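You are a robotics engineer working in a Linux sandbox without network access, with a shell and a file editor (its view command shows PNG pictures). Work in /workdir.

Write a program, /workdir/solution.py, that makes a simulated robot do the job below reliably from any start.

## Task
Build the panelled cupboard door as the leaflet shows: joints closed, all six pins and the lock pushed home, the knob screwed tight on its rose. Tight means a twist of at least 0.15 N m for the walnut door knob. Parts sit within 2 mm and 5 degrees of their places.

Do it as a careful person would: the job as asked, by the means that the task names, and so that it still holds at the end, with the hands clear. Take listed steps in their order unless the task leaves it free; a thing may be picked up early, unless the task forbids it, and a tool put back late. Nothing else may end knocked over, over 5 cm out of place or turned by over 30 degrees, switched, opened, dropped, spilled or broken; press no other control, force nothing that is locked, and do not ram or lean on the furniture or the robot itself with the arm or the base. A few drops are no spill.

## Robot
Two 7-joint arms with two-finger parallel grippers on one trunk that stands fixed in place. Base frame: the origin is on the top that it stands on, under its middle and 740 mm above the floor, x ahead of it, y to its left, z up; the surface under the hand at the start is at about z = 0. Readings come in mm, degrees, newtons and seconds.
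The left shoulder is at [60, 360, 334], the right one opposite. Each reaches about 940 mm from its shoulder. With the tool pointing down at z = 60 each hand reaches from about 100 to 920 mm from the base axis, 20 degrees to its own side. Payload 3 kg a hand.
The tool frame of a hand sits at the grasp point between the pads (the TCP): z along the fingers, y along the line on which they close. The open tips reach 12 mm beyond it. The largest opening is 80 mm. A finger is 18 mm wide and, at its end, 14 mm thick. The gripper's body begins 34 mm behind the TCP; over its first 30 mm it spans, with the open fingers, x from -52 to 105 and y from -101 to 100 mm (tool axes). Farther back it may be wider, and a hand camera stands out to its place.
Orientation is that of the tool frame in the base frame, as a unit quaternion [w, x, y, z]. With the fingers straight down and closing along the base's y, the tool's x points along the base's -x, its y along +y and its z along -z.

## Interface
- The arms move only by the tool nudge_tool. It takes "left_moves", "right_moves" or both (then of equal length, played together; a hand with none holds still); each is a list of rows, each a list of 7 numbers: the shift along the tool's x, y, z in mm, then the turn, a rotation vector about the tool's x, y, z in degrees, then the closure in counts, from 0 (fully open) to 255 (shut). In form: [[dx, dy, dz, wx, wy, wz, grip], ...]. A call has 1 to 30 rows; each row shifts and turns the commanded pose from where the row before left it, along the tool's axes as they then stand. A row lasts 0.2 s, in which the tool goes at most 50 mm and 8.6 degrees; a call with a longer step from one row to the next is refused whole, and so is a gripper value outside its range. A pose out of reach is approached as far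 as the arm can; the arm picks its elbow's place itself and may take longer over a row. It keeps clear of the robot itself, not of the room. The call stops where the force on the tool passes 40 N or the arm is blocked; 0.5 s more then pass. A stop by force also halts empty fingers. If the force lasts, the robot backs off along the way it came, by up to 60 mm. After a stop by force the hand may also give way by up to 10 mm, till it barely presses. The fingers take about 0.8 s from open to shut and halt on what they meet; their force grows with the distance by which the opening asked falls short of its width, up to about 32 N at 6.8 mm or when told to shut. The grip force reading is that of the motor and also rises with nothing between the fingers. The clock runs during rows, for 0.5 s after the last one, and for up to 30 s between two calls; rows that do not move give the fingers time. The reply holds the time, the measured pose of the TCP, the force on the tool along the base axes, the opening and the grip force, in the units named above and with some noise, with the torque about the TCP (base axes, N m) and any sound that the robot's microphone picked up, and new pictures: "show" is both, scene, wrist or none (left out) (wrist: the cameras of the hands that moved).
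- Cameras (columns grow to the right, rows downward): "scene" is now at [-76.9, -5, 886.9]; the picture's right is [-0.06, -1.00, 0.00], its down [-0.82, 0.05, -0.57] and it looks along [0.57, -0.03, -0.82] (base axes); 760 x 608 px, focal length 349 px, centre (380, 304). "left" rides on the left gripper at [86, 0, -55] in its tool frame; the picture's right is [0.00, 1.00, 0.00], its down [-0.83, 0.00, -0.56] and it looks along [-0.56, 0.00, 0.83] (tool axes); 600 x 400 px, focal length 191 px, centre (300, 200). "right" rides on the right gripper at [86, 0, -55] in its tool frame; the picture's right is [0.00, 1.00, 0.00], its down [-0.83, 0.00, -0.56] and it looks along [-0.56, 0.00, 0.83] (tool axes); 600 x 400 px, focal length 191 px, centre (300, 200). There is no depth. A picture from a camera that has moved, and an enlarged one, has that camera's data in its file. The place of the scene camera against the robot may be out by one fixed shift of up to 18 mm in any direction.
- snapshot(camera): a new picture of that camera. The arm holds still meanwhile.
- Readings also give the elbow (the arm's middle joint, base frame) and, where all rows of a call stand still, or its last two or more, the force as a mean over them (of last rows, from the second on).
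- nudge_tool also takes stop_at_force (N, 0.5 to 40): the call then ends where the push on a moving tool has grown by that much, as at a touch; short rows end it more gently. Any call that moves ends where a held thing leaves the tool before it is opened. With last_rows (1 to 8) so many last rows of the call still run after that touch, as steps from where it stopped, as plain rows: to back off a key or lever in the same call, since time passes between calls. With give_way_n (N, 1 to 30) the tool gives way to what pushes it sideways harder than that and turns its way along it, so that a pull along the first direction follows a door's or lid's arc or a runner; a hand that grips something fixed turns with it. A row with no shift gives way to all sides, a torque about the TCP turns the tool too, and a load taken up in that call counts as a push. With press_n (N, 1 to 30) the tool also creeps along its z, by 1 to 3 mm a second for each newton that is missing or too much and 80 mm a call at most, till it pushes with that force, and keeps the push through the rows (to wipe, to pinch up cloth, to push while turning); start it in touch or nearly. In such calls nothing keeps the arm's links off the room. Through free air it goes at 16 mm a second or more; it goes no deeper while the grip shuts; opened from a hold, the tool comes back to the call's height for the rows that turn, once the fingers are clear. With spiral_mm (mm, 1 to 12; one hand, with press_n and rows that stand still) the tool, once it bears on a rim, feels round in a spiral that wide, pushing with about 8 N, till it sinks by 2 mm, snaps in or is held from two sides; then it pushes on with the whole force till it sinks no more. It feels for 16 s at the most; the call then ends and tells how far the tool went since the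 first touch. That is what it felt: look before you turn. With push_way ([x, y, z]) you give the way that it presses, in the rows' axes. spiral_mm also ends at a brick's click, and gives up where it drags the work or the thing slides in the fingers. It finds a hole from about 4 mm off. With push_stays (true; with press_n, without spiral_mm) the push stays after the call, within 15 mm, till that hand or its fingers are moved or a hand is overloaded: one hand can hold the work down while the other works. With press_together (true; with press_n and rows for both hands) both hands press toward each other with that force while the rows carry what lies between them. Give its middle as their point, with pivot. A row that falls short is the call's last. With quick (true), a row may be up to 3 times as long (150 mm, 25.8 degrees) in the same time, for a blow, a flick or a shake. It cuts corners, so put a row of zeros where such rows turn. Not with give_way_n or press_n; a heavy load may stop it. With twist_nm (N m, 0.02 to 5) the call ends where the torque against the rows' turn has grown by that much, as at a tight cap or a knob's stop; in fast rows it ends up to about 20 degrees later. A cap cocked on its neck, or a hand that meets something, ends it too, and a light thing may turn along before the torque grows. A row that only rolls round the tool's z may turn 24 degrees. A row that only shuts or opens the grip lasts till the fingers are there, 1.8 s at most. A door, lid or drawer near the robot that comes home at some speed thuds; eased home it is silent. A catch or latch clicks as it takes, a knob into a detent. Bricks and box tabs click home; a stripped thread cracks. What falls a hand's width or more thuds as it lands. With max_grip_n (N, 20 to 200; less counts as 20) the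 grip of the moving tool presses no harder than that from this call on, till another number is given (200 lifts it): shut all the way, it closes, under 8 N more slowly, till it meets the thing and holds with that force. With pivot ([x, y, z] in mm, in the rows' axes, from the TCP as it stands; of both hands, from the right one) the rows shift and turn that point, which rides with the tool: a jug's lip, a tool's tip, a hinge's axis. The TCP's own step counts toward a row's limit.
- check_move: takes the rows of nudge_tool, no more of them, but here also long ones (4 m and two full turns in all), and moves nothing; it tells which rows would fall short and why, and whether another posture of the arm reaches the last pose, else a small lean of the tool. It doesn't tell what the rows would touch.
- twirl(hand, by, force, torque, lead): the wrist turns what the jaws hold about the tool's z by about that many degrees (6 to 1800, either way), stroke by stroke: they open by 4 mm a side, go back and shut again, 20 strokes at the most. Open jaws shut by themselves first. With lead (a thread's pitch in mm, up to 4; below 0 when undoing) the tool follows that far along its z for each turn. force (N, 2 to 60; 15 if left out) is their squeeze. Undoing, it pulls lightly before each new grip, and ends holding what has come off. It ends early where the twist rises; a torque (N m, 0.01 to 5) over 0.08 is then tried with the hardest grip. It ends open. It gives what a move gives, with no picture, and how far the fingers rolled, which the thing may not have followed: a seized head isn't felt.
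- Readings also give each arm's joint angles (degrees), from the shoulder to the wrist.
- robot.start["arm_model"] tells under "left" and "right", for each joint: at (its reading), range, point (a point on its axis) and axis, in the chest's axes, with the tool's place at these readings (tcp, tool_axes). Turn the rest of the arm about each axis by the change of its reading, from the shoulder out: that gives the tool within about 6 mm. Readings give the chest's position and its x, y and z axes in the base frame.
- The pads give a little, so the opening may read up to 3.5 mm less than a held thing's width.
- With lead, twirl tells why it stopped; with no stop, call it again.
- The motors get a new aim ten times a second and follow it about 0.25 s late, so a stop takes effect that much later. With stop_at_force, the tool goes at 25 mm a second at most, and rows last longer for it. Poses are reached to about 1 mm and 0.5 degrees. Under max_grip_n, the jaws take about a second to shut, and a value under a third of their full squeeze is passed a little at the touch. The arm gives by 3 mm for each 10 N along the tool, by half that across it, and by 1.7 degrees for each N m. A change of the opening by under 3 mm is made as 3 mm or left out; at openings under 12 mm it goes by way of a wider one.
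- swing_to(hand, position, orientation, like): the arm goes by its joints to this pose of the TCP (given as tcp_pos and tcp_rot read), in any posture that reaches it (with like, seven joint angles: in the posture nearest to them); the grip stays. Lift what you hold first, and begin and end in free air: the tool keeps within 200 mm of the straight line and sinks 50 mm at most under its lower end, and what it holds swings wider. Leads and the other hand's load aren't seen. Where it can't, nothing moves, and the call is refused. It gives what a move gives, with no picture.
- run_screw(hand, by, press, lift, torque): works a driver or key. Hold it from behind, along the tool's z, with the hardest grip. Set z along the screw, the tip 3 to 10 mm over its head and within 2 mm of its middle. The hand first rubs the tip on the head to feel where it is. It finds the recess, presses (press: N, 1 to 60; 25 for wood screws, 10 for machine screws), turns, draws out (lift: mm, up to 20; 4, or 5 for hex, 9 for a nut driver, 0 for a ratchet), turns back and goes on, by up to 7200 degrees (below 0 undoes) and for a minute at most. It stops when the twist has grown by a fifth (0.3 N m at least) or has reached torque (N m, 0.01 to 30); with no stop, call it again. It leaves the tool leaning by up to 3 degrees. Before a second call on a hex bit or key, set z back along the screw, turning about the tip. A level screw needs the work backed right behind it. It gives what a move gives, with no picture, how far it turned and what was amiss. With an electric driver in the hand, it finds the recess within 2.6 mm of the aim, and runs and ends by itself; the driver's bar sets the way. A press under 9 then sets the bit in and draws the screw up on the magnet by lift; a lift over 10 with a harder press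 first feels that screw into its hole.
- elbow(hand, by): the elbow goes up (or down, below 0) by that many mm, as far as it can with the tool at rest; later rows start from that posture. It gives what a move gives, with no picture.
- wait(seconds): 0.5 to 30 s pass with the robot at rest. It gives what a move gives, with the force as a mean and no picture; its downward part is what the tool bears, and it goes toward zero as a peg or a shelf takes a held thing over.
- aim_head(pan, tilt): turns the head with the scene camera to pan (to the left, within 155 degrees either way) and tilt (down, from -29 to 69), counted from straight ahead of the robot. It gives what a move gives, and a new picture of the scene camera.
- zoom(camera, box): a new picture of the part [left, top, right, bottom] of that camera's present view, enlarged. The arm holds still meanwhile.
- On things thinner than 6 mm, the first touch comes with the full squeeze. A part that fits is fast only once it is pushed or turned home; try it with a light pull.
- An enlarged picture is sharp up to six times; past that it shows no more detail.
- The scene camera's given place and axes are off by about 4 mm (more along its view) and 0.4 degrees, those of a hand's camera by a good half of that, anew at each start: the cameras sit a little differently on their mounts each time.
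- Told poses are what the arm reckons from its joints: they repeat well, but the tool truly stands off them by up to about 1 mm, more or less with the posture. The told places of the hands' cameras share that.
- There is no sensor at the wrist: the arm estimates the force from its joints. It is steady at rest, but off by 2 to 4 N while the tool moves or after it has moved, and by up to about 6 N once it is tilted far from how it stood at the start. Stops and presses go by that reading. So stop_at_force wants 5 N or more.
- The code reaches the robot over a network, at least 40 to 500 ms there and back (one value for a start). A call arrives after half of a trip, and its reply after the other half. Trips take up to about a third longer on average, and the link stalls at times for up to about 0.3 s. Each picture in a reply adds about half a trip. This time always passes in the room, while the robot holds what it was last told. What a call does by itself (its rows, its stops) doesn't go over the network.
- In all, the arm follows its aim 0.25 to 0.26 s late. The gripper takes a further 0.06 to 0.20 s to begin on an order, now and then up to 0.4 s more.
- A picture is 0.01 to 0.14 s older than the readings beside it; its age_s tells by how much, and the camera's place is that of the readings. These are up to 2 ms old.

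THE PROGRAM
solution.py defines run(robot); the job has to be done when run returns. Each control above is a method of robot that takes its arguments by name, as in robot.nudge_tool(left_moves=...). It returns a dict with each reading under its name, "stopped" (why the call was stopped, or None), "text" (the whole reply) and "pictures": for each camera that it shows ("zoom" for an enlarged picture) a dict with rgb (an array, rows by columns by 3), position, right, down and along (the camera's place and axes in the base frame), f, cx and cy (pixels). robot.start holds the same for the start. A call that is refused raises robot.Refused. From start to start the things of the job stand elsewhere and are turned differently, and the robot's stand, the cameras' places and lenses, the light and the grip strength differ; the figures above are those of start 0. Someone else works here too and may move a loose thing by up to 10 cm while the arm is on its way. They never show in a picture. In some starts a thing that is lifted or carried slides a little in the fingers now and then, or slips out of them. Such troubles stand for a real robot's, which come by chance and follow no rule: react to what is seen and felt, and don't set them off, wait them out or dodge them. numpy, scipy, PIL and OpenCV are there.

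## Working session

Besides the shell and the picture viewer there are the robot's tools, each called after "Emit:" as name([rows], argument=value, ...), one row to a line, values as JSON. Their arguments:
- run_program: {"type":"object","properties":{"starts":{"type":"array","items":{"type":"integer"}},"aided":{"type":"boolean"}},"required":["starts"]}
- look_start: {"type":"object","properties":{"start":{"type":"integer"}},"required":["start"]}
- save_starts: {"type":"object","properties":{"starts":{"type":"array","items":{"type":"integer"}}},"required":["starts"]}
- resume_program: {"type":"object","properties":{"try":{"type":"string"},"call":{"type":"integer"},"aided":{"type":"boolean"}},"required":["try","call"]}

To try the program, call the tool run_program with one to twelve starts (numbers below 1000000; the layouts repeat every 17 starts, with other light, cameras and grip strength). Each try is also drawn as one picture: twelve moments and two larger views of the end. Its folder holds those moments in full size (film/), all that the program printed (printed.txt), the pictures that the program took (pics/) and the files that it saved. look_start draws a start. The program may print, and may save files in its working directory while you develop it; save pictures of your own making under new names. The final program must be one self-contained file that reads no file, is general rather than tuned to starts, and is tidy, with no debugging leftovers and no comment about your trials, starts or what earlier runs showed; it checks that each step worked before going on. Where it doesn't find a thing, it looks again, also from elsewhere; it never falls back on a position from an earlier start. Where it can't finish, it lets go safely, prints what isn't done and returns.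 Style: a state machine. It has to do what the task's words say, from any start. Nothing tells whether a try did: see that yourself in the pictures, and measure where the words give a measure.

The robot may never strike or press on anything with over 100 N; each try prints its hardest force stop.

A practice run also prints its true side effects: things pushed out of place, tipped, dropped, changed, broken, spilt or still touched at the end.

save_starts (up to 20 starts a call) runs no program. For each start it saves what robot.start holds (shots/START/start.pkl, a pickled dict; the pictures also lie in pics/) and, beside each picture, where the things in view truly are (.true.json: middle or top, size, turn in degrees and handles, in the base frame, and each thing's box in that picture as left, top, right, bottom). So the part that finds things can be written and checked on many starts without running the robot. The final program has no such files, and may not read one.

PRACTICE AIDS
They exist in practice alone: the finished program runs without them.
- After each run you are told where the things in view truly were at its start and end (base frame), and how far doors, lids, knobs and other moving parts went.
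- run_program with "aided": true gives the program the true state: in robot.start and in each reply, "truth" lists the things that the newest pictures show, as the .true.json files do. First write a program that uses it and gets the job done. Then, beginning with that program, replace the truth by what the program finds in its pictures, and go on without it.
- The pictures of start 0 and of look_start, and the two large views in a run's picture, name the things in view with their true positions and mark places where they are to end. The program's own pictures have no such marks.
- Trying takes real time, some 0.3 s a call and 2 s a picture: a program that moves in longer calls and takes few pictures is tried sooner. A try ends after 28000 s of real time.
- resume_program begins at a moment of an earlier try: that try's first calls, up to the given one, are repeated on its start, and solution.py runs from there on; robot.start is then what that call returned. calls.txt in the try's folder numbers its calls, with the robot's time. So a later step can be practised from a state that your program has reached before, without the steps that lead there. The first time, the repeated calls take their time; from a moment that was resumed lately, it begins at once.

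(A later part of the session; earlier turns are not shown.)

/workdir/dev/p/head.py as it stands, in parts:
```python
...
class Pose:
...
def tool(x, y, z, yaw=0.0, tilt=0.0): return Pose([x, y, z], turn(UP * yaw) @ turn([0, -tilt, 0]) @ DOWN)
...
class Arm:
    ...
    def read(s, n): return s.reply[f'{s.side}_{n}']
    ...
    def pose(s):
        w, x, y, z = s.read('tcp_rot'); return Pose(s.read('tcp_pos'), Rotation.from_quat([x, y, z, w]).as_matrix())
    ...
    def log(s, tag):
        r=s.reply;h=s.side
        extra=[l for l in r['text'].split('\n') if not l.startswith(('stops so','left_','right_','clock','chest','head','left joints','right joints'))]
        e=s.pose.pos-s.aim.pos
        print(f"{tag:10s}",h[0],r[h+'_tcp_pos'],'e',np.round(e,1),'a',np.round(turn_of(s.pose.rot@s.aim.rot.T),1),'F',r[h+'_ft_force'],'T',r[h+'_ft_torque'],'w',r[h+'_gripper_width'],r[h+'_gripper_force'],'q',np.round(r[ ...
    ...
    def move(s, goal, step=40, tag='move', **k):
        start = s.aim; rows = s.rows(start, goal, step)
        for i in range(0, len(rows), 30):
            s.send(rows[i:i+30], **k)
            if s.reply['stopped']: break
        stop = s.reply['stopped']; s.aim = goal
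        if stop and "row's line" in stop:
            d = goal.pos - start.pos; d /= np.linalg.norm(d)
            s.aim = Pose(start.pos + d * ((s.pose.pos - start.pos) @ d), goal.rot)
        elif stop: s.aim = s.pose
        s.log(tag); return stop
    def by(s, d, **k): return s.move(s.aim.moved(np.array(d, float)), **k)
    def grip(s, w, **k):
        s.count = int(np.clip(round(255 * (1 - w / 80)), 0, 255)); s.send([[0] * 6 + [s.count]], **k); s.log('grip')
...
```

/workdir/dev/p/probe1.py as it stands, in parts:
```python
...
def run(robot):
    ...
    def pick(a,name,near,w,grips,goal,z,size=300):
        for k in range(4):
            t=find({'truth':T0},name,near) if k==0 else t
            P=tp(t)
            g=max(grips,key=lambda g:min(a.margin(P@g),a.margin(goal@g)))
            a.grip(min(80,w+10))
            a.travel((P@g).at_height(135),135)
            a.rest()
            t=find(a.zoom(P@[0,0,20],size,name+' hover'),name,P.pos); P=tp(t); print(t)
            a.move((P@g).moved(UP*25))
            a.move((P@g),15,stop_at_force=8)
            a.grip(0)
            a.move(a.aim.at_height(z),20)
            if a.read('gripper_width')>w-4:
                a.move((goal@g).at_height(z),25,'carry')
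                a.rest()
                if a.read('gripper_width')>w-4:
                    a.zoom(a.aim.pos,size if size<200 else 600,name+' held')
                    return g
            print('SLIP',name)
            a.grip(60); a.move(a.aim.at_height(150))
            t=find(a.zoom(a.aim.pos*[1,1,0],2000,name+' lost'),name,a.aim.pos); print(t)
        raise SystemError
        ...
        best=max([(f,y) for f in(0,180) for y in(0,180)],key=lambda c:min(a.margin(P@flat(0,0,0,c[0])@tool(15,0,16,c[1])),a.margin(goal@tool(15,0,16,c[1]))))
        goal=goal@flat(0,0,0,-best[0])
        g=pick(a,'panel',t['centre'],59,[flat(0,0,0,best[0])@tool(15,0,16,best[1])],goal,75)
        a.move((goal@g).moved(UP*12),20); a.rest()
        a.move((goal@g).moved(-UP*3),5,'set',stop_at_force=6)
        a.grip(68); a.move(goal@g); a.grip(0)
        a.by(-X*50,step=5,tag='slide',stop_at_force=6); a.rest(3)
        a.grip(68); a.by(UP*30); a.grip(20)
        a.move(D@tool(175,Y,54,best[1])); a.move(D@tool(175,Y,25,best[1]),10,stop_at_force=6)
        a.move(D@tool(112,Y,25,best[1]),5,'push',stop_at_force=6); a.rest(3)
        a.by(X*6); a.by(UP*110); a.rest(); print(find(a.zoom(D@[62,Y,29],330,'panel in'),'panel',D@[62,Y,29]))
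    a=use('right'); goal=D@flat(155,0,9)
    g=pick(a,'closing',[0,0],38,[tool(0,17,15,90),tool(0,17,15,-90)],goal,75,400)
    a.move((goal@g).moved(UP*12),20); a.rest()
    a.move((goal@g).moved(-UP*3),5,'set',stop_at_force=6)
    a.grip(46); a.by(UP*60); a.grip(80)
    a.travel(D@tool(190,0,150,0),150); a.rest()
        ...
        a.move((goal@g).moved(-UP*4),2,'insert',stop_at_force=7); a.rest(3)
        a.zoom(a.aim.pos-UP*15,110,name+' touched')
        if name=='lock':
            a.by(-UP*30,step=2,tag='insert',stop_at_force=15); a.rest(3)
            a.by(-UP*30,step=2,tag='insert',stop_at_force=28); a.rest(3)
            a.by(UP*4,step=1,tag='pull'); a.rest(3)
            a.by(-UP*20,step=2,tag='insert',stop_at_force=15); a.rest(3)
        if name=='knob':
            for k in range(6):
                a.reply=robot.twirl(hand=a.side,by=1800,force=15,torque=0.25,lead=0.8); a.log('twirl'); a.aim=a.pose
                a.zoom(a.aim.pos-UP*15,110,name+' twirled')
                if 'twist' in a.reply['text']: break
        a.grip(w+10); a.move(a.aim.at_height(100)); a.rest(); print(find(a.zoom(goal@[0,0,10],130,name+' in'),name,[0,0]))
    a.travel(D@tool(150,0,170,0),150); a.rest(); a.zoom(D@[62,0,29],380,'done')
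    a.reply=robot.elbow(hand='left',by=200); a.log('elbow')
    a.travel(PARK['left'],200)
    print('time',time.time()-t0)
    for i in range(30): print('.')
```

Emit:
run_program(starts=[17,34], aided=true)

```text
start 17: the program ran to its end; ended at 734 s after 381 calls; force stops 2, the hardest at 40 N; side effects: none; picture: runs/010_start17/film.png
truly, at the start (base frame, mm): top door rail middle [480.0, -217.0, 19.0], turned -87.0 degrees; narrow door rail middle [480.0, -140.0, 19.0], turned 88.0 degrees; wide door rail middle [425.0, -343.0, 19.0], turned -169.0 degrees; raised walnut panel middle [423.0, 252.0, 19.0], turned -67.0 degrees; raised walnut panel middle [509.0, 362.0, 19.0], turned 82.0 degrees; closing stile middle [662.0, -324.0, 25.0], turned 62.0 degrees; red joint pin middle [562.0, 225.0, 29.0], turned 90.0 degrees; red joint pin middle [562.0, 267.0, 29.0], turned 90.0 degrees; red joint pin middle [562.0, 309.0, 29.0], turned 90.0 degrees; red joint pin middle [604.0, 225.0, 29.0], turned 90.0 degrees; red joint pin middle [604.0, 267.0, 29.0], turned 90.0 degrees; red joint pin middle [604.0, 309.0, 29.0], turned 90.0 degrees; brass lock barrel middle [729.0, 204.0, 14.0], turned -127.0 degrees; brass knob rose middle [672.0, 245.0, 21.0], turned 90.0 degrees; walnut door knob middle [669.0, 426.0, 24.0], turned 119.0 degrees; cupboard door kit board middle [550.0, 45.0, 12.0], turned 90.0 degrees
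truly, at the end (base frame, mm): top door rail middle [500.0, -44.0, 19.0], turned 90.0 degrees; narrow door rail middle [500.0, 40.0, 19.0], turned 90.0 degrees; wide door rail middle [500.0, 129.0, 19.0], turned 90.0 degrees; raised walnut panel middle [557.0, 0.0, 19.0], turned -91.0 degrees; raised walnut panel middle [551.0, 80.0, 19.0], turned 91.0 degrees; closing stile middle [624.0, 48.0, 31.0], turned 95.0 degrees; red joint pin middle [444.0, -44.0, 29.0], turned 90.0 degrees; red joint pin middle [444.0, 40.0, 29.0], turned 91.0 degrees; red joint pin middle [444.0, 129.0, 29.0], turned 90.0 degrees; red joint pin middle [556.0, -43.0, 26.0], turned 90.0 degrees; red joint pin middle [555.0, 41.0, 26.0], turned 92.0 degrees; red joint pin middle [556.0, 129.0, 26.0], turned 90.0 degrees; brass lock barrel middle [564.0, 85.0, 42.0], turned -126.0 degrees; brass knob rose middle [561.0, -8.0, 31.0], turned 42.0 degrees; walnut door knob middle [586.0, 40.0, 32.0], turned 42.0 degrees
.2 -1.2] F [-0.9, 0.0, -0.5] T [-0.14, -0.08, -0.03] w 41.8 0.0 q [  -8   50   47  107  -50   47 -196] fingers rolled: 900.0 | strokes: 6
twirl      l [562.4, 2.8, 56.9] e [-0.7  0.9 -2.9] a [  1.2  -2.  179.4] F [-0.8, 0.5, -0.4] T [-0.04, -0.16, 0.01] w 0.0 0.2 q [ 18  38  17 110 -18  35 -35] fingers rolled: 720.0 | strokes: 5 | stopped: the grip shut on nothing
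twirl      l [562.4, 2.8, 56.9] e [0. 0. 0.] a [0. 0. 0.] F [-0.8, 0.3, -0.5] T [-0.04, -0.16, 0.01] w 0.0 0.1 q [ 18  38  17 110 -18  35 -35] fingers rolled: 0.0 | strokes: 0 | stopped: the jaws are shut, and hold nothing
twirl      l [562.4, 2.8, 56.9] e [0. 0. 0.] a [0. 0. 0.] F [-0.8, 0.4, -0.5] T [-0.06, -0.17, 0.01] w 0.0 0.0 q [ 18  38  17 110 -18  35 -35] fingers rolled: 0.0 | strokes: 0 | stopped: the jaws are shut, and hold nothing
grip       l [562.4, 2.8, 56.8] e [ 0.   0.  -0.1] a [0. 0. 0.] F [-0.8, 0.4, -0.5] T [-0.03, -0.16, 0.01] w 38.1 0.1 q [ 18  38  17 110 -18  35 -35] 
move       l [562.2, 3.3, 99.9] e [-0.2  0.5 -0.1] a [-0.   0.  -0.2] F [-0.4, -0.4, -0.2] T [0.01, -0.16, -0.11] w 38.1 0.1 q [ 17  32  19 112 -16  39 -36] 
rest       l [562.3, 3.3, 99.8] e [-0.1  0.5 -0.2] a [0. 0. 0.] F [-0.5, -0.3, -0.4] T [0.0, -0.17, -0.13] w 38.1 0.1 q [ 17  32  19 112 -16  39 -36] 
{'name': 'brass knob rose', 'centre': [561.0, -8.0, 31.0], 'size': [28.0, 28.0, 4.0], 'yaw': 42.0, 'tilt': 0, 'foot_top_z': [29.0, 33.0]}
up         l [562.2, 3.5, 150.1] e [-0.2  0.7  0.1] a [0. 0. 0.] F [0.7, 0.8, -1.4] T [-0.07, -0.15, -0.16] w 38.1 0.1 q [ 16  27  21 112 -14  44 -38] 
over       l [588.8, 44.7, 170.8] e [-0.2 -0.3  0.8] a [-0.1  0.1  0. ] F [-0.1, -0.3, 0.0] T [-0.01, 0.02, -0.15] w 38.1 0.0 q [ 24  23   7 112  -4  45  33] 
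rest       l [588.8, 44.8, 170.5] e [-0.2 -0.2  0.5] a [ 0.   0.1 -0.2] F [0.1, -0.2, 0.2] T [-0.02, 0.05, -0.15] w 38.1 0.1 q [ 24  23   7 112  -4  45  33] 
elbow      l [588.8, 44.8, 170.5] e [-0.2 -0.2  0.5] a [ 0.   0.1 -0.2] F [0.0, -0.3, 0.1] T [-0.02, 0.03, -0.15] w 38.1 0.1 q [ 24  23   7 112  -4  45  33] left hand out of reach, approached as far as the arm can: row 1
up         l [589.1, 45.2, 199.6] e [ 0.1  0.2 -0.4] a [ 0.   0.1 -0.2] F [0.2, 0.0, -1.5] T [0.01, 0.04, -0.1] w 38.1 0.1 q [ 24  20   7 112  -3  48  33] 
over       l [419.7, 479.6, 299.8] e [-0.3 -0.4 -0.2] a [-0.2  0.  -0.3] F [0.3, -0.3, -0.9] T [0.15, -0.19, -0.15] w 38.1 0.1 q [ -2 -29 -16 151  -9  57 -12] 
time 647.3264257907867
.
.
.
.
.
.
.
.
.
.
.
.
.
.
.
.
.
.
.
.
.
.
.
.
.
.
.
.
.
.

start 34: the program ran to its end; ended at 794 s after 391 calls; force stops 1, the hardest at 40 N; side effects: none; picture: runs/010_start34/film.png
truly, at the start (base frame, mm): top door rail middle [480.0, -217.0, 19.0], turned -87.0 degrees; narrow door rail middle [480.0, -140.0, 19.0], turned 88.0 degrees; wide door rail middle [425.0, -343.0, 19.0], turned -169.0 degrees; raised walnut panel middle [423.0, 252.0, 19.0], turned -67.0 degrees; raised walnut panel middle [509.0, 362.0, 19.0], turned 82.0 degrees; closing stile middle [662.0, -324.0, 25.0], turned 62.0 degrees; red joint pin middle [562.0, 225.0, 29.0], turned 90.0 degrees; red joint pin middle [562.0, 267.0, 29.0], turned 90.0 degrees; red joint pin middle [562.0, 309.0, 29.0], turned 90.0 degrees; red joint pin middle [604.0, 225.0, 29.0], turned 90.0 degrees; red joint pin middle [604.0, 267.0, 29.0], turned 90.0 degrees; red joint pin middle [604.0, 309.0, 29.0], turned 90.0 degrees; brass lock barrel middle [729.0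, 204.0, 14.0], turned -127.0 degrees; brass knob rose middle [672.0, 245.0, 21.0], turned 90.0 degrees; walnut door knob middle [669.0, 426.0, 24.0], turned 119.0 degrees; cupboard door kit board middle [550.0, 45.0, 12.0], turned 90.0 degrees
truly, at the end (base frame, mm): top door rail middle [501.0, -45.0, 19.0], turned 89.0 degrees; narrow door rail middle [501.0, 40.0, 19.0], turned 90.0 degrees; wide door rail middle [500.0, 129.0, 19.0], turned 90.0 degrees; raised walnut panel middle [538.0, 1.0, 19.0], turned -89.0 degrees; raised walnut panel middle [597.0, 80.0, 19.0], turned 91.0 degrees; closing stile middle [609.0, 34.0, 40.0], turned 87.0 degrees; red joint pin middle [444.0, -44.0, 29.0], turned 79.0 degrees; red joint pin middle [444.0, 40.0, 29.0], turned 90.0 degrees; red joint pin middle [444.0, 129.0, 29.0], turned 90.0 degrees; red joint pin middle [557.0, -46.0, 26.0], turned 90.0 degrees; red joint pin middle [556.0, 41.0, 26.0], turned 56.0 degrees; red joint pin middle [557.0, 129.0, 26.0], turned 90.0 degrees; brass lock barrel middle [566.0, 85.0, 42.0], turned -126.0 degrees; brass knob rose middle [575.0, 1.0, 29.0], turned 49.0 degrees; walnut door knob middle [577.0, 41.0, 36.0], turned 153.0 degrees
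] a [-0.7  0.2 -1.1] F [-0.5, 0.6, 0.5] T [-0.05, -0.02, -0.11] w 42.0 0.0 q [  -8   51   47  107  -51   45 -195] fingers rolled: 900.0 | strokes: 6
twirl      l [567.4, -2.4, 53.3] e [ 0.   0.9 -2.8] a [ -0.6   2.6 179.4] F [0.2, 1.4, 0.1] T [-0.1, -0.1, -0.18] w 0.0 30.8 q [ 18  39  17 110 -18  34 -35] fingers rolled: 720.0 | strokes: 5 | stopped: the grip shut on nothing
twirl      l [567.4, -2.4, 53.3] e [0. 0. 0.] a [0. 0. 0.] F [0.0, 1.7, 0.1] T [-0.13, -0.12, -0.19] w 0.0 30.6 q [ 18  39  17 110 -18  34 -35] fingers rolled: 0.0 | strokes: 0 | stopped: the jaws are shut, and hold nothing
twirl      l [567.4, -2.4, 53.3] e [0. 0. 0.] a [0. 0. 0.] F [0.2, 1.5, 0.0] T [-0.12, -0.1, -0.19] w 0.0 30.6 q [ 18  39  17 110 -18  34 -35] fingers rolled: 0.0 | strokes: 0 | stopped: the jaws are shut, and hold nothing
grip       l [567.4, -2.4, 53.2] e [ 0.   0.  -0.1] a [0. 0. 0.] F [0.3, 1.5, 0.2] T [-0.12, -0.09, -0.19] w 38.0 0.1 q [ 18  39  17 110 -18  34 -35] 
move       l [567.3, -2.1, 100.4] e [-0.1  0.3  0.4] a [0. 0. 0.] F [1.0, 0.1, 1.4] T [-0.08, 0.05, -0.14] w 38.0 0.0 q [ 17  33  19 111 -16  38 -36] 
rest       l [567.3, -2.3, 100.5] e [-0.1  0.1  0.5] a [0. 0. 0.] F [1.0, 0.2, 1.1] T [-0.08, 0.06, -0.16] w 38.0 0.1 q [ 17  33  19 111 -16  38 -36] 
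{'name': 'brass knob rose', 'centre': [575.0, 1.0, 29.0], 'size': [28.0, 28.0, 4.0], 'yaw': 49.0, 'tilt': 23, 'foot_top_z': [20.0, 39.0]}
up         l [567.4, -2.0, 150.4] e [0.  0.4 0.4] a [-0.   0.   0.1] F [-0.4, -0.5, 1.6] T [0.06, 0.11, -0.13] w 38.0 0.0 q [ 15  28  21 111 -14  43 -38] 
over       l [589.1, 44.8, 170.4] e [ 0.1 -0.2  0.4] a [-0.2  0.   0.2] F [-0.7, -0.6, 0.8] T [0.17, 0.02, -0.21] w 38.0 0.0 q [ 24  23   7 112  -4  44  33] 
rest       l [589.1, 45.0, 170.1] e [0.1 0.  0.1] a [-0.2  0.   0. ] F [-0.6, -0.6, 0.7] T [0.17, 0.0, -0.21] w 38.0 0.0 q [ 24  23   7 112  -4  44  33] 
elbow      l [589.1, 45.0, 170.2] e [0.1 0.  0.2] a [-0.2  0.   0. ] F [-0.7, -0.5, 0.8] T [0.15, -0.01, -0.21] w 38.0 0.0 q [ 24  23   7 112  -4  44  33] left hand out of reach, approached as far as the arm can: row 1
up         l [588.3, 45.5, 199.5] e [-0.7  0.5 -0.5] a [-0.2  0.  -0.1] F [-1.5, 0.1, -0.6] T [0.11, -0.22, -0.22] w 38.0 0.1 q [ 24  20   7 112  -3  48  33] 
over       l [420.6, 479.2, 299.3] e [ 0.6 -0.8 -0.7] a [-0.2  0.  -0.1] F [2.1, 0.0, 0.4] T [0.14, 0.17, -0.01] w 38.0 0.1 q [ -2 -28 -16 151  -9  57 -11] 
time 672.4277782440186
.
.
.
.
.
.
.
.
.
.
.
.
.
.
.
.
.
.
.
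.
.
.
.
.
.
.
.
.
.
.
```

```bash
ls /workdir/runs
```

```text
002_start0
003_start0
004_start0
005_start13
006_start13
007_start0
008_start0
009_start0
010_start17
010_start34
```

```bash
cd /workdir && cut -c1-215 runs/010_start17/printed.txt | sed -e 's/the force on the tool changed.*/TOUCH/' | awk 'NR>=12 && NR<=30' ; echo ...; cut -c1-215 runs/010_start17/printed.txt | grep -n -E "^(slide|push|set|SLIP|pull|insert|\{)" | sed -e 's/the force on the tool changed.*/TOUCH/' -e 's/ T \[[^]]*\]//' -e 's/ q \[[^]]*\]//' | head -60; python3 -c "
import pickle
P=pickle.load(open('runs/010_start17/pics.pkl','rb'))
print([(i,p['name']) for i,p in enumerate(P)])"
```

```text
rest       r [532.2, 39.8, 74.8] e [-0.8 -0.2 -0.2] a [ 0.   0.  -0.1] F [-0.6, -0.8, -0.6] T [0.15, -0.11, 0.01] w 31.3 40.7 q [ 31  34  10 111 -10  35  47] 
move       r [532.8, 40.5, 35.9] e [-0.2  0.5 -0.1] a [0. 0. 0.] F [-1.8, 0.3, 0.1] T [-0.02, -0.29, 0.05] w 31.3 40.7 q [ 31  39   9 110 -10  32  47] 
rest       r [532.6, 40.4, 36.2] e [-0.4  0.4  0.2] a [0. 0. 0.] F [-1.8, 0.3, 0.0] T [-0.01, -0.28, 0.07] w 31.3 41.0 q [ 31  39   9 110 -10  32  47] 
set        r [532.6, 40.0, 23.8] e [-0.4  0.   0. ] a [0. 0. 0.] F [-0.5, 0.4, -0.5] T [0.03, -0.16, 0.06] w 31.3 40.9 q [ 32  41   8 109 -11  31  47] stopped in row 3 (right hand): TOUCH
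grip       r [532.6, 40.0, 23.8] e [-0.4  0.   0. ] a [0. 0. 0.] F [-0.3, 0.3, -0.7] T [0.03, -0.13, 0.04] w 40.1 0.1 q [ 32  41   8 109 -11  31  47] 
move       r [532.7, 40.0, 23.8] e [-0.3  0.  -0.2] a [0. 0. 0.] F [-0.4, 0.3, -0.6] T [0.02, -0.14, 0.05] w 40.1 0.1 q [ 32  41   8 109 -11  31  47] 
grip       r [532.7, 40.0, 23.8] e [-0.3  0.  -0.2] a [0. 0. 0.] F [-0.3, 0.3, -0.6] T [0.03, -0.15, 0.03] w 31.3 41.4 q [ 32  41   8 109 -11  31  47] 
slide      r [500.2, 39.8, 24.0] e [ 0.  -0.2  0. ] a [0. 0. 0.] F [1.6, 0.8, 0.4] T [-0.07, -0.01, 0.12] w 31.3 40.2 q [ 33  38   8 115 -11  28  50] stopped in row 8 (right hand): TOUCH
rest       r [500.2, 39.9, 24.1] e [ 0.  -0.1  0.1] a [0. 0. 0.] F [0.9, 0.9, 0.4] T [-0.05, -0.04, 0.14] w 31.3 40.8 q [ 33  38   8 115 -11  28  50] 
pull       r [505.4, 40.0, 24.2] e [0.2 0.  0.2] a [0. 0. 0.] F [-2.4, 1.7, -1.1] T [-0.16, -0.35, 0.13] w 31.3 40.9 q [ 33  38   8 114 -11  28  49] 
rest       r [505.2, 39.9, 24.2] e [ 0.  -0.1  0.2] a [0. 0. 0.] F [-2.4, 1.6, -1.1] T [-0.15, -0.38, 0.13] w 31.3 41.5 q [ 33  38   8 114 -11  28  49] 
slide      r [500.3, 39.6, 23.9] e [ 0.  -0.4 -0.1] a [0. 0. 0.] F [-0.4, 1.2, 0.6] T [0.01, -0.19, 0.16] w 31.3 41.2 q [ 33  38   8 115 -11  28  50] stopped in row 5 (right hand): TOUCH
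rest       r [500.3, 39.6, 24.0] e [ 0.  -0.4  0. ] a [ 0.   0.  -0.1] F [-0.9, 1.3, 0.5] T [0.0, -0.21, 0.17] w 31.3 41.5 q [ 33  38   8 115 -11  28  50] 
grip       r [500.3, 39.6, 23.9] e [ 0.  -0.4 -0.1] a [ 0.   0.  -0.1] F [-1.1, 1.0, 0.6] T [0.01, -0.21, 0.19] w 40.1 0.0 q [ 33  38   8 115 -11  28  50] 
move       r [499.8, 40.1, 134.5] e [-0.5  0.1  0.5] a [ 0.  -0.1 -0.1] F [-0.9, 1.0, 0.7] T [-0.11, -0.15, 0.08] w 40.1 0.0 q [ 31  24  11 118  -7  39  47] 
rest       r [499.9, 40.4, 134.2] e [-0.4  0.4  0.2] a [ 0.   0.  -0.1] F [-0.8, 0.8, 0.7] T [-0.05, -0.13, 0.08] w 40.1 0.0 q [ 31  24  11 118  -7  39  47] 
{'name': 'narrow door rail', 'centre': [501.0, 40.0, 19.0], 'size': [32.0, 138.0, 20.0], 'yaw': 90.0, 'tilt': 0, 'foot_top_z': [9.0, 29.0]}
grip       r [499.9, 40.4, 134.1] e [-0.4  0.4  0.1] a [ 0.   0.  -0.1] F [-0.8, 0.8, 0.7] T [-0.09, -0.12, 0.09] w 50.2 0.0 q [ 31  24  11 118  -7  39  47] 
over       r [479.8, -217.4, 134.3] e [-0.2 -0.4 -0.7] a [ 0.2  0.2 -0.1] F [-0.3, -0.2, -0.9] T [-0.11, -0.05, 0.02] w 50.2 0.0 q [ 13   4   6 148   0  28  16] 
...
6:{'name': 'narrow door rail', 'centre': [480.0, -140.0, 19.0], 'size': [32.0, 138.0, 20.0], 'yaw': 88.0, 'tilt': 0, 'foot_top_z': [9.0, 29.0]}
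15:set        r [532.6, 40.0, 23.8] e [-0.4  0.   0. ] a [0. 0. 0.] F [-0.5, 0.4, -0.5] w 31.3 40.9 stopped in row 3 (right hand): TOUCH
19:slide      r [500.2, 39.8, 24.0] e [ 0.  -0.2  0. ] a [0. 0. 0.] F [1.6, 0.8, 0.4] w 31.3 40.2 stopped in row 8 (right hand): TOUCH
21:pull       r [505.4, 40.0, 24.2] e [0.2 0.  0.2] a [0. 0. 0.] F [-2.4, 1.7, -1.1] w 31.3 40.9 
23:slide      r [500.3, 39.6, 23.9] e [ 0.  -0.4 -0.1] a [0. 0. 0.] F [-0.4, 1.2, 0.6] w 31.3 41.2 stopped in row 5 (right hand): TOUCH
28:{'name': 'narrow door rail', 'centre': [501.0, 40.0, 19.0], 'size': [32.0, 138.0, 20.0], 'yaw': 90.0, 'tilt': 0, 'foot_top_z': [9.0, 29.0]}
32:{'name': 'top door rail', 'centre': [480.0, -217.0, 19.0], 'size': [40.0, 138.0, 20.0], 'yaw': -87.0, 'tilt': 0, 'foot_top_z': [9.0, 29.0]}
39:SLIP top door
42:{'name': 'top door rail', 'centre': [489.0, -186.0, 19.0], 'size': [40.0, 138.0, 20.0], 'yaw': -56.0, 'tilt': 0, 'foot_top_z': [9.0, 29.0]}
46:{'name': 'top door rail', 'centre': [489.0, -186.0, 19.0], 'size': [40.0, 138.0, 20.0], 'yaw': -56.0, 'tilt': 0, 'foot_top_z': [9.0, 29.0]}
55:set        r [534.2, -43.5, 23.7] e [1.2 0.5 0. ] a [ 0.   0.1 -0.1] F [-1.5, 0.4, 1.4] w 39.4 40.7 stopped in row 3 (right hand): the force on the tool c
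59:slide      r [499.4, -43.8, 23.8] e [ 0.   0.2 -0.2] a [0.  0.1 0. ] F [0.4, -1.1, 0.7] w 39.4 40.3 stopped in row 8 (right hand): the force on the tool 
64:{'name': 'top door rail', 'centre': [501.0, -44.0, 19.0], 'size': [40.0, 138.0, 20.0], 'yaw': 90.0, 'tilt': 0, 'foot_top_z': [9.0, 29.0]}
68:{'name': 'wide door rail', 'centre': [425.0, -343.0, 19.0], 'size': [50.0, 138.0, 20.0], 'yaw': -169.0, 'tilt': 0, 'foot_top_z': [9.0, 29.0]}
77:set        r [534.3, 129.2, 23.5] e [1.3 0.2 0. ] a [-0.1  0.   0. ] F [0.6, -0.6, 2.0] w 49.6 40.8 stopped in row 3 (right hand): TOUCH
81:slide      r [500.1, 128.8, 23.5] e [ 0.  -0.2 -0.5] a [ 0.  -0.1 -0.2] F [0.2, 0.1, -0.7] w 49.6 40.5 stopped in row 8 (right hand): the force on the tool chan
86:{'name': 'wide door rail', 'centre': [501.0, 128.0, 19.0], 'size': [50.0, 138.0, 20.0], 'yaw': 89.0, 'tilt': 0, 'foot_top_z': [9.0, 29.0]}
92:{'name': 'raised walnut panel', 'centre': [422.0, 252.0, 19.0], 'size': [59.0, 97.0, 20.0], 'yaw': -67.0, 'tilt': 0, 'foot_top_z': [9.0, 29.0]}
101:set        l [612.6, 0.5, 24.9] e [0.6 0.5 0. ] a [-0.1 -0.1  0. ] F [-0.8, 1.3, 0.5] w 57.6 40.6 stopped in row 3 (left hand): TOUCH
105:slide      l [577.8, 0.4, 25.1] e [0.  0.4 0.1] a [-0.1 -0.5  0. ] F [0.4, 1.4, 0.4] w 57.6 40.4 stopped in row 9 (left hand): TOUCH
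112:push       l [605.1, -0.0, 34.9] e [-0.2 -0.   1.1] a [0.  0.2 0.1] F [-1.6, 0.2, 3.1] w 20.1 0.4 stopped in row 4 (left hand): TOUCH
117:{'name': 'raised walnut panel', 'centre': [557.0, 0.0, 19.0], 'size': [59.0, 97.0, 20.0], 'yaw': -90.0, 'tilt': 0, 'foot_top_z': [9.0, 29.0]}
121:{'name': 'raised walnut panel', 'centre': [508.0, 362.0, 19.0], 'size': [59.0, 97.0, 20.0], 'yaw': 82.0, 'tilt': 0, 'foot_top_z': [9.0, 29.0]}
130:set        l [612.7, 80.3, 24.4] e [0.7 0.3 0. ] a [ 0.  -0.1  0.1] F [-0.7, -0.2, 0.4] w 57.8 40.6 stopped in row 3 (left hand): TOUCH
134:slide      l [577.8, 80.2, 25.5] e [0.  0.2 0.5] a [ 0.1 -0.1  0. ] F [0.6, 0.3, -0.1] w 57.8 41.1 stopped in row 9 (left hand): TOUCH
141:push       l [599.5, 79.7, 35.0] e [-0.3 -0.3  2.1] a [ 0.  -0.1  0. ] F [0.2, -0.1, 1.5] w 20.1 0.1 stopped in row 5 (left hand): TOUCH
146:{'name': 'raised walnut panel', 'centre': [551.0, 80.0, 19.0], 'size': [59.0, 97.0, 20.0], 'yaw': 90.0, 'tilt': 0, 'foot_top_z': [9.0, 29.0]}
152:{'name': 'closing stile', 'centre': [661.0, -324.0, 25.0], 'size': [218.0, 38.0, 32.0], 'yaw': 62.0, 'tilt': 0, 'foot_top_z': [9.0, 41.0]}
161:set        r [594.5, 61.0, 43.5] e [ 0.1 -0.5 -0. ] a [-0.1 -0.2 -0.2] F [-1.5, -0.5, 2.7] w 37.6 40.8 stopped in row 2 (right hand): the force on the tool change
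168:{'name': 'closing stile', 'centre': [623.0, 48.0, 32.0], 'size': [218.0, 38.0, 32.0], 'yaw': 97.0, 'tilt': 25, 'foot_top_z': [9.0, 54.0]}
171:push       r [626.7, 43.6, 57.6] e [-0.5 -0.2  0.7] a [-0.5 -0.1 -0.1] F [1.0, -0.5, 0.7] w 79.6 0.0 stopped in row 3 (right hand): TOUCH
177:{'name': 'closing stile', 'centre': [624.0, 48.0, 31.0], 'size': [218.0, 38.0, 32.0], 'yaw': 95.0, 'tilt': 23, 'foot_top_z': [9.0, 53.0]}
190:insert     l [443.7, -43.9, 46.3] e [-1.3  0.1  0. ] a [ 0.1  0.  -0.3] F [0.1, 0.0, 0.5] w 6.6 41.0 stopped in row 7 (left hand): the force on the tool 
192:pull       l [443.3, -44.1, 50.4] e [-1.7 -0.1  0.1] a [ 0.1 -0.1 -0.2] F [2.7, -0.2, -2.1] w 6.6 40.7 
194:insert     l [443.6, -44.7, 46.0] e [-1.4 -0.7  0. ] a [ 0.1  0.  -0.3] F [0.4, 0.3, 2.3] w 6.6 41.1 stopped in row 9 (left hand): the force on the tool 
196:pull       l [443.5, -44.2, 49.7] e [-1.5 -0.2 -0.3] a [ 0.1 -0.1 -0.2] F [2.9, 0.2, -2.2] w 6.6 41.1 
198:insert     l [443.8, -44.1, 46.1] e [-1.2 -0.1  0. ] a [ 0.1  0.  -0.3] F [0.1, -0.8, 1.0] w 6.6 40.9 stopped in row 4 (left hand): the force on the tool
213:insert     l [443.5, 40.2, 46.3] e [-1.5  0.2  0. ] a [ 0.1  0.1 -0.2] F [-1.5, -0.4, 0.6] w 6.6 41.0 stopped in row 7 (left hand): the force on the tool 
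228:insert     l [443.3, 129.3, 46.6] e [-1.7  0.3  0. ] a [ 0.1 -0.1 -0.2] F [-0.5, 0.0, -0.4] w 6.6 41.0 stopped in row 7 (left hand): the force on the too
243:insert     l [555.7, -43.6, 43.2] e [-1.3  0.4  2.2] a [ 0.1 -0.1 -0. ] F [-0.3, 2.1, 4.8] w 6.6 41.3 
245:pull       l [555.4, -43.7, 44.7] e [-1.6  0.3 -0.3] a [ 0.2 -0.1 -0. ] F [1.7, 0.9, -1.2] w 6.6 40.9 
247:insert     l [555.5, -44.5, 43.4] e [-1.5 -0.5  0. ] a [ 0.2 -0.1 -0.1] F [1.4, 1.3, 1.4] w 6.6 41.1 stopped in row 8 (left hand): TOUCH
249:pull       l [555.4, -43.4, 46.1] e [-1.6  0.6 -1.3] a [ 0.1 -0.2 -0. ] F [5.5, -0.1, -1.8] w 6.6 41.2 
251:insert     l [555.5, -43.7, 43.4] e [-1.5  0.3  0. ] a [ 0.2  0.  -0.1] F [1.2, 0.5, 0.9] w 6.6 41.0 stopped in row 4 (left hand): TOUCH
266:insert     l [555.4, 40.7, 43.3] e [-1.6  0.7  0. ] a [ 0.1 -0.1 -0. ] F [1.0, 1.2, -0.5] w 6.6 41.6 stopped in row 7 (left hand): TOUCH
281:insert     l [555.5, 128.9, 42.9] e [-1.5 -0.1  0. ] a [ 0.1 -0.1 -0. ] F [-0.8, -0.6, -0.5] w 6.8 41.0 stopped in row 7 (left hand): the force on the tool chan
290:{'name': 'brass knob rose', 'centre': [671.0, 245.0, 21.0], 'size': [28.0, 28.0, 4.0], 'yaw': 90.0, 'tilt': 0, 'foot_top_z': [19.0, 23.0]}
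298:insert     l [564.8, -2.4, 41.0] e [-1.2 -0.4  0. ] a [-0.1 -0.  -0. ] F [-1.5, -0.2, 0.5] w 26.5 41.1 stopped in row 10 (left hand): the force on the too
303:{'name': 'brass knob rose', 'centre': [567.0, -2.0, 31.0], 'size': [28.0, 28.0, 4.0], 'yaw': 90.0, 'tilt': 0, 'foot_top_z': [29.0, 33.0]}
308:{'name': 'brass lock barrel', 'centre': [729.0, 204.0, 14.0], 'size': [21.0, 21.0, 27.0], 'yaw': -127.0, 'tilt': 0, 'foot_top_z': [0.0, 27.0]}
316:insert     l [565.0, 84.6, 57.0] e [-1.  -0.4  0. ] a [-0.1 -0.  -0. ] F [0.5, 0.3, 0.3] w 19.6 40.7 stopped in row 4 (left hand): the force on the tool c
318:insert     l [565.5, 84.4, 57.0] e [-0.5 -0.6  0. ] a [-0.1 -0.  -0. ] F [0.1, 0.5, 0.9] w 19.6 41.2 stopped in row 5 (left hand): the force on the tool 
320:insert     l [566.1, 84.5, 56.4] e [ 0.1 -0.5  0. ] a [-0.1 -0.  -0. ] F [-0.9, 0.2, -1.1] w 19.7 41.1 stopped in row 8 (left hand): the force on the tool
322:pull       l [564.6, 84.4, 59.6] e [-1.4 -0.6 -0.8] a [-0.1 -0.  -0. ] F [0.0, -1.0, -1.5] w 19.6 40.7 
324:insert     l [565.2, 83.9, 56.3] e [-0.8 -1.1  0. ] a [-0.2 -0.3 -0. ] F [-0.6, 0.7, 0.8] w 19.6 40.3 stopped in row 7 (left hand): the force on the tool
329:{'name': 'brass lock barrel', 'centre': [564.0, 85.0, 42.0], 'size': [21.0, 21.0, 27.0], 'yaw': -126.0, 'tilt': 0, 'foot_top_z': [29.0, 56.0]}
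333:{'name': 'walnut door knob', 'centre': [668.0, 426.0, 24.0], 'size': [28.0, 28.0, 30.0], 'yaw': 119.0, 'tilt': 0, 'foot_top_z': [9.0, 39.0]}
341:insert     l [564.7, -3.2, 58.8] e [-1.3 -1.2  0. ] a [-0.1 -0.2 -0.1] F [-0.2, 0.4, 1.0] w 26.5 41.3 stopped in row 8 (left hand): the force on the tool 
352:{'name': 'brass knob rose', 'centre': [561.0, -8.0, 31.0], 'size': [28.0, 28.0, 4.0], 'yaw': 42.0, 'tilt': 0, 'foot_top_z': [29.0, 33.0]}
[(0, 'narrow door hover'), (1, 'narrow door held'), (2, 'narrow door in'), (3, 'top door hover'), (4, 'top door lost'), (5, 'top door hover'), (6, 'top door held'), (7, 'top door in'), (8, 'wide door hover'), (9, 'wide door held'), (10, 'wide door in'), (11, 'panel hover'), (12, 'panel held'), (13, 'panel in'), (14, 'panel hover'), (15, 'panel held'), (16, 'panel in'), (17, 'closing hover'), (18, 'closing held'), (19, 'stile set'), (20, 'closed'), (21, 'pin hover'), (22, 'pin held'), (23, 'pin hover'), (24, 'pin held'), (25, 'rose hover'), (26, 'rose held'), (27, 'rose touched'), (28, 'rose in'), (29, 'lock hover'), (30, 'lock held'), (31, 'lock touched'), (32, 'lock in'), (33, 'knob hover'), (34, 'knob held'), (35, 'knob touched'), (36, 'knob twirled'), (37, 'knob twirled'), (38, 'knob twirled'), (39, 'knob twirled'), (40, 'knob twirled'), (41, 'knob twirled'), (42, 'knob in'), (43, 'done')]
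```

```bash
cd /workdir && grep -n -B4 -A4 SLIP runs/010_start*/printed.txt | cut -c1-230 | sed -e 's/ T \[[^]]*\]//' -e 's/ q \[[^]]*\]//' | cut -c19-
python3 - <<'EOF'
s=open('/workdir/dev/p/head.py').read()
s=s.replace("start = s.aim; rows","start = s.pose; rows")
s=s.replace("""        if stop and "row's line" in stop:
            d = goal.pos - start.pos; d /= np.linalg.norm(d)
            s.aim = Pose(start.pos + d * ((s.pose.pos - start.pos) @ d), goal.rot)
        elif stop: s.aim = s.pose
        s.log(tag); return stop""","""        s.log(tag)
        if stop: s.aim = s.pose
        return stop""")
open('/workdir/dev/p/head.py','w').write(s)
s=open('/workdir/dev/p/probe1.py').read()
s=s.replace("a.move(D@tool(175,Y,54,best[1])); a.move(D@tool(175,Y,25,best[1]),10,stop_at_force=6)","a.move(D@tool(192,Y,54,best[1])); a.move(D@tool(192,Y,25,best[1]),10,stop_at_force=6)")
s=s.replace("for k in range(6):\n                a.reply=robot.twirl","for k in range(4):\n                a.reply=robot.twirl")
s=s.replace("if 'twist' in a.reply['text']: break","if 'stopped' in a.reply['text']: break")
s=s.replace("    a.reply=robot.elbow(hand='left',by=200); a.log('elbow')\n","")
s=s.replace("for i in range(30): print('.')","for i in range(12): print('.'*200)")
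open('/workdir/dev/p/probe1.py','w').write(s)
EOF
cat dev/p/head.py dev/p/probe1.py > solution.py
```

```text
rinted.txt-35-grip       r [480.1, -216.8, 23.9] e [ 0.1  0.2 -0.1] a [-0.   0.2 -0.1] F [-0.2, 1.3, 1.4] w 39.4 41.2 
rinted.txt-36-move       r [479.8, -216.9, 74.2] e [-0.2  0.1 -0.8] a [-0.   0.1 -0.1] F [0.9, 0.9, -0.7] w 39.4 40.6 
rinted.txt-37-carry      r [493.8, -172.5, 74.7] e [0. 0. 0.] a [0. 0. 0.] F [-0.5, -0.1, -1.6] w 8.2 0.1 stopped in row 6 (right hand): the held thing left 
rinted.txt-38-rest       r [493.8, -172.5, 74.5] e [ 0.   0.  -0.2] a [-0.  -0.  -0.2] F [-0.7, 0.0, -1.7] w 0.0 31.3 
rinted.txt:39:SLIP top door
rinted.txt-40-grip       r [493.8, -172.5, 74.5] e [ 0.   0.  -0.2] a [-0.  -0.  -0.2] F [-0.7, 0.1, -1.6] w 60.2 0.0 
rinted.txt-41-move       r [494.0, -171.9, 149.8] e [ 0.2  0.6 -0.2] a [-0.  -0.  -0.2] F [0.4, 0.5, 0.0] w 60.2 0.0 
rinted.txt-42-{'name': 'top door rail', 'centre': [489.0, -186.0, 19.0], 'size': [40.0, 138.0, 20.0], 'yaw': -56.0, 'tilt': 0, 'foot_top_z': [9.0, 29.0]}
rinted.txt-43-grip       r [494.1, -172.0, 149.6] e [ 0.3  0.5 -0.4] a [-0.1 -0.2 -0.2] F [0.4, 0.6, 0.2] w 50.2 0.0 

rinted.txt-110-grip       l [522.9, 359.9, 27.4] e [ 0.  -0.   2.4] a [-0.  -0.3  0.1] F [0.5, 0.5, 1.2] w 57.5 41.7 
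rinted.txt-111-move       l [522.8, 360.0, 77.9] e [-0.1  0.1  2.9] a [-0.  -0.3  0.1] F [0.9, 0.4, 0.3] w 58.7 0.1 
rinted.txt-112-carry      l [524.9, 354.3, 77.7] e [0. 0. 0.] a [0. 0. 0.] F [0.3, 1.1, 0.5] w 0.0 29.4 stopped in row 1 (left hand): the held thing left the
rinted.txt-113-rest       l [524.9, 354.3, 77.6] e [ 0.   0.  -0.1] a [0. 0. 0.] F [0.2, 0.7, 0.4] w 0.0 29.1 
rinted.txt:114:SLIP panel
rinted.txt-115-grip       l [524.9, 354.2, 77.5] e [ 0.  -0.1 -0.2] a [0. 0. 0.] F [0.4, 0.9, 0.4] w 60.3 0.1 
rinted.txt-116-move       l [524.4, 353.6, 149.8] e [-0.5 -0.7 -0.2] a [0. 0. 0.] F [1.1, -0.1, 0.7] w 60.3 0.0 
rinted.txt-117-{'name': 'raised walnut panel', 'centre': [517.0, 358.0, 19.0], 'size': [59.0, 97.0, 20.0], 'yaw': 90.0, 'tilt': 0, 'foot_top_z': [9.0, 29.0]}
rinted.txt-118-grip       l [524.4, 353.7, 149.5] e [-0.5 -0.6 -0.5] a [0. 0. 0.] F [0.7, -0.1, 1.0] w 69.3 0.1 

rinted.txt-153-move       r [670.3, -310.4, 48.1] e [ 1.3 -1.4 -0.9] a [ 0.   0.2 -0.2] F [-0.4, 0.2, 2.3] w 47.5 0.0 
rinted.txt-154-move       r [669.9, -309.9, 22.8] e [ 0.9 -0.9 -1.2] a [ 0.   0.2 -0.2] F [0.2, 0.8, 4.2] w 47.5 0.0 
rinted.txt-155-grip       r [669.9, -309.8, 22.9] e [ 0.9 -0.8 -1.1] a [ 0.   0.2 -0.2] F [-0.1, 0.3, 6.1] w 37.8 41.8 
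rinted.txt-156-move       r [670.4, -310.1, 73.4] e [0. 0. 0.] a [0. 0. 0.] F [0.1, -1.7, 2.2] w 12.4 0.0 stopped in row 3 (right hand): the held thing left th
rinted.txt:157:SLIP closing
rinted.txt-158-grip       r [670.5, -310.1, 73.4] e [0.1 0.  0. ] a [0. 0. 0.] F [0.3, -1.9, 2.1] w 59.8 0.0 
rinted.txt-159-move       r [669.8, -310.2, 150.2] e [-0.6 -0.1  0.2] a [0. 0. 0.] F [1.0, 0.1, 1.1] w 59.8 0.1 
rinted.txt-160-{'name': 'closing stile', 'centre': [668.0, -321.0, 25.0], 'size': [218.0, 38.0, 32.0], 'yaw': 59.0, 'tilt': 0, 'foot_top_z': [9.0, 41.0]}
rinted.txt-161-grip       r [670.2, -310.2, 150.2] e [-0.2 -0.1  0.2] a [0. 0. 0.] F [1.1, 0.1, 1.1] w 47.9 0.0 
```

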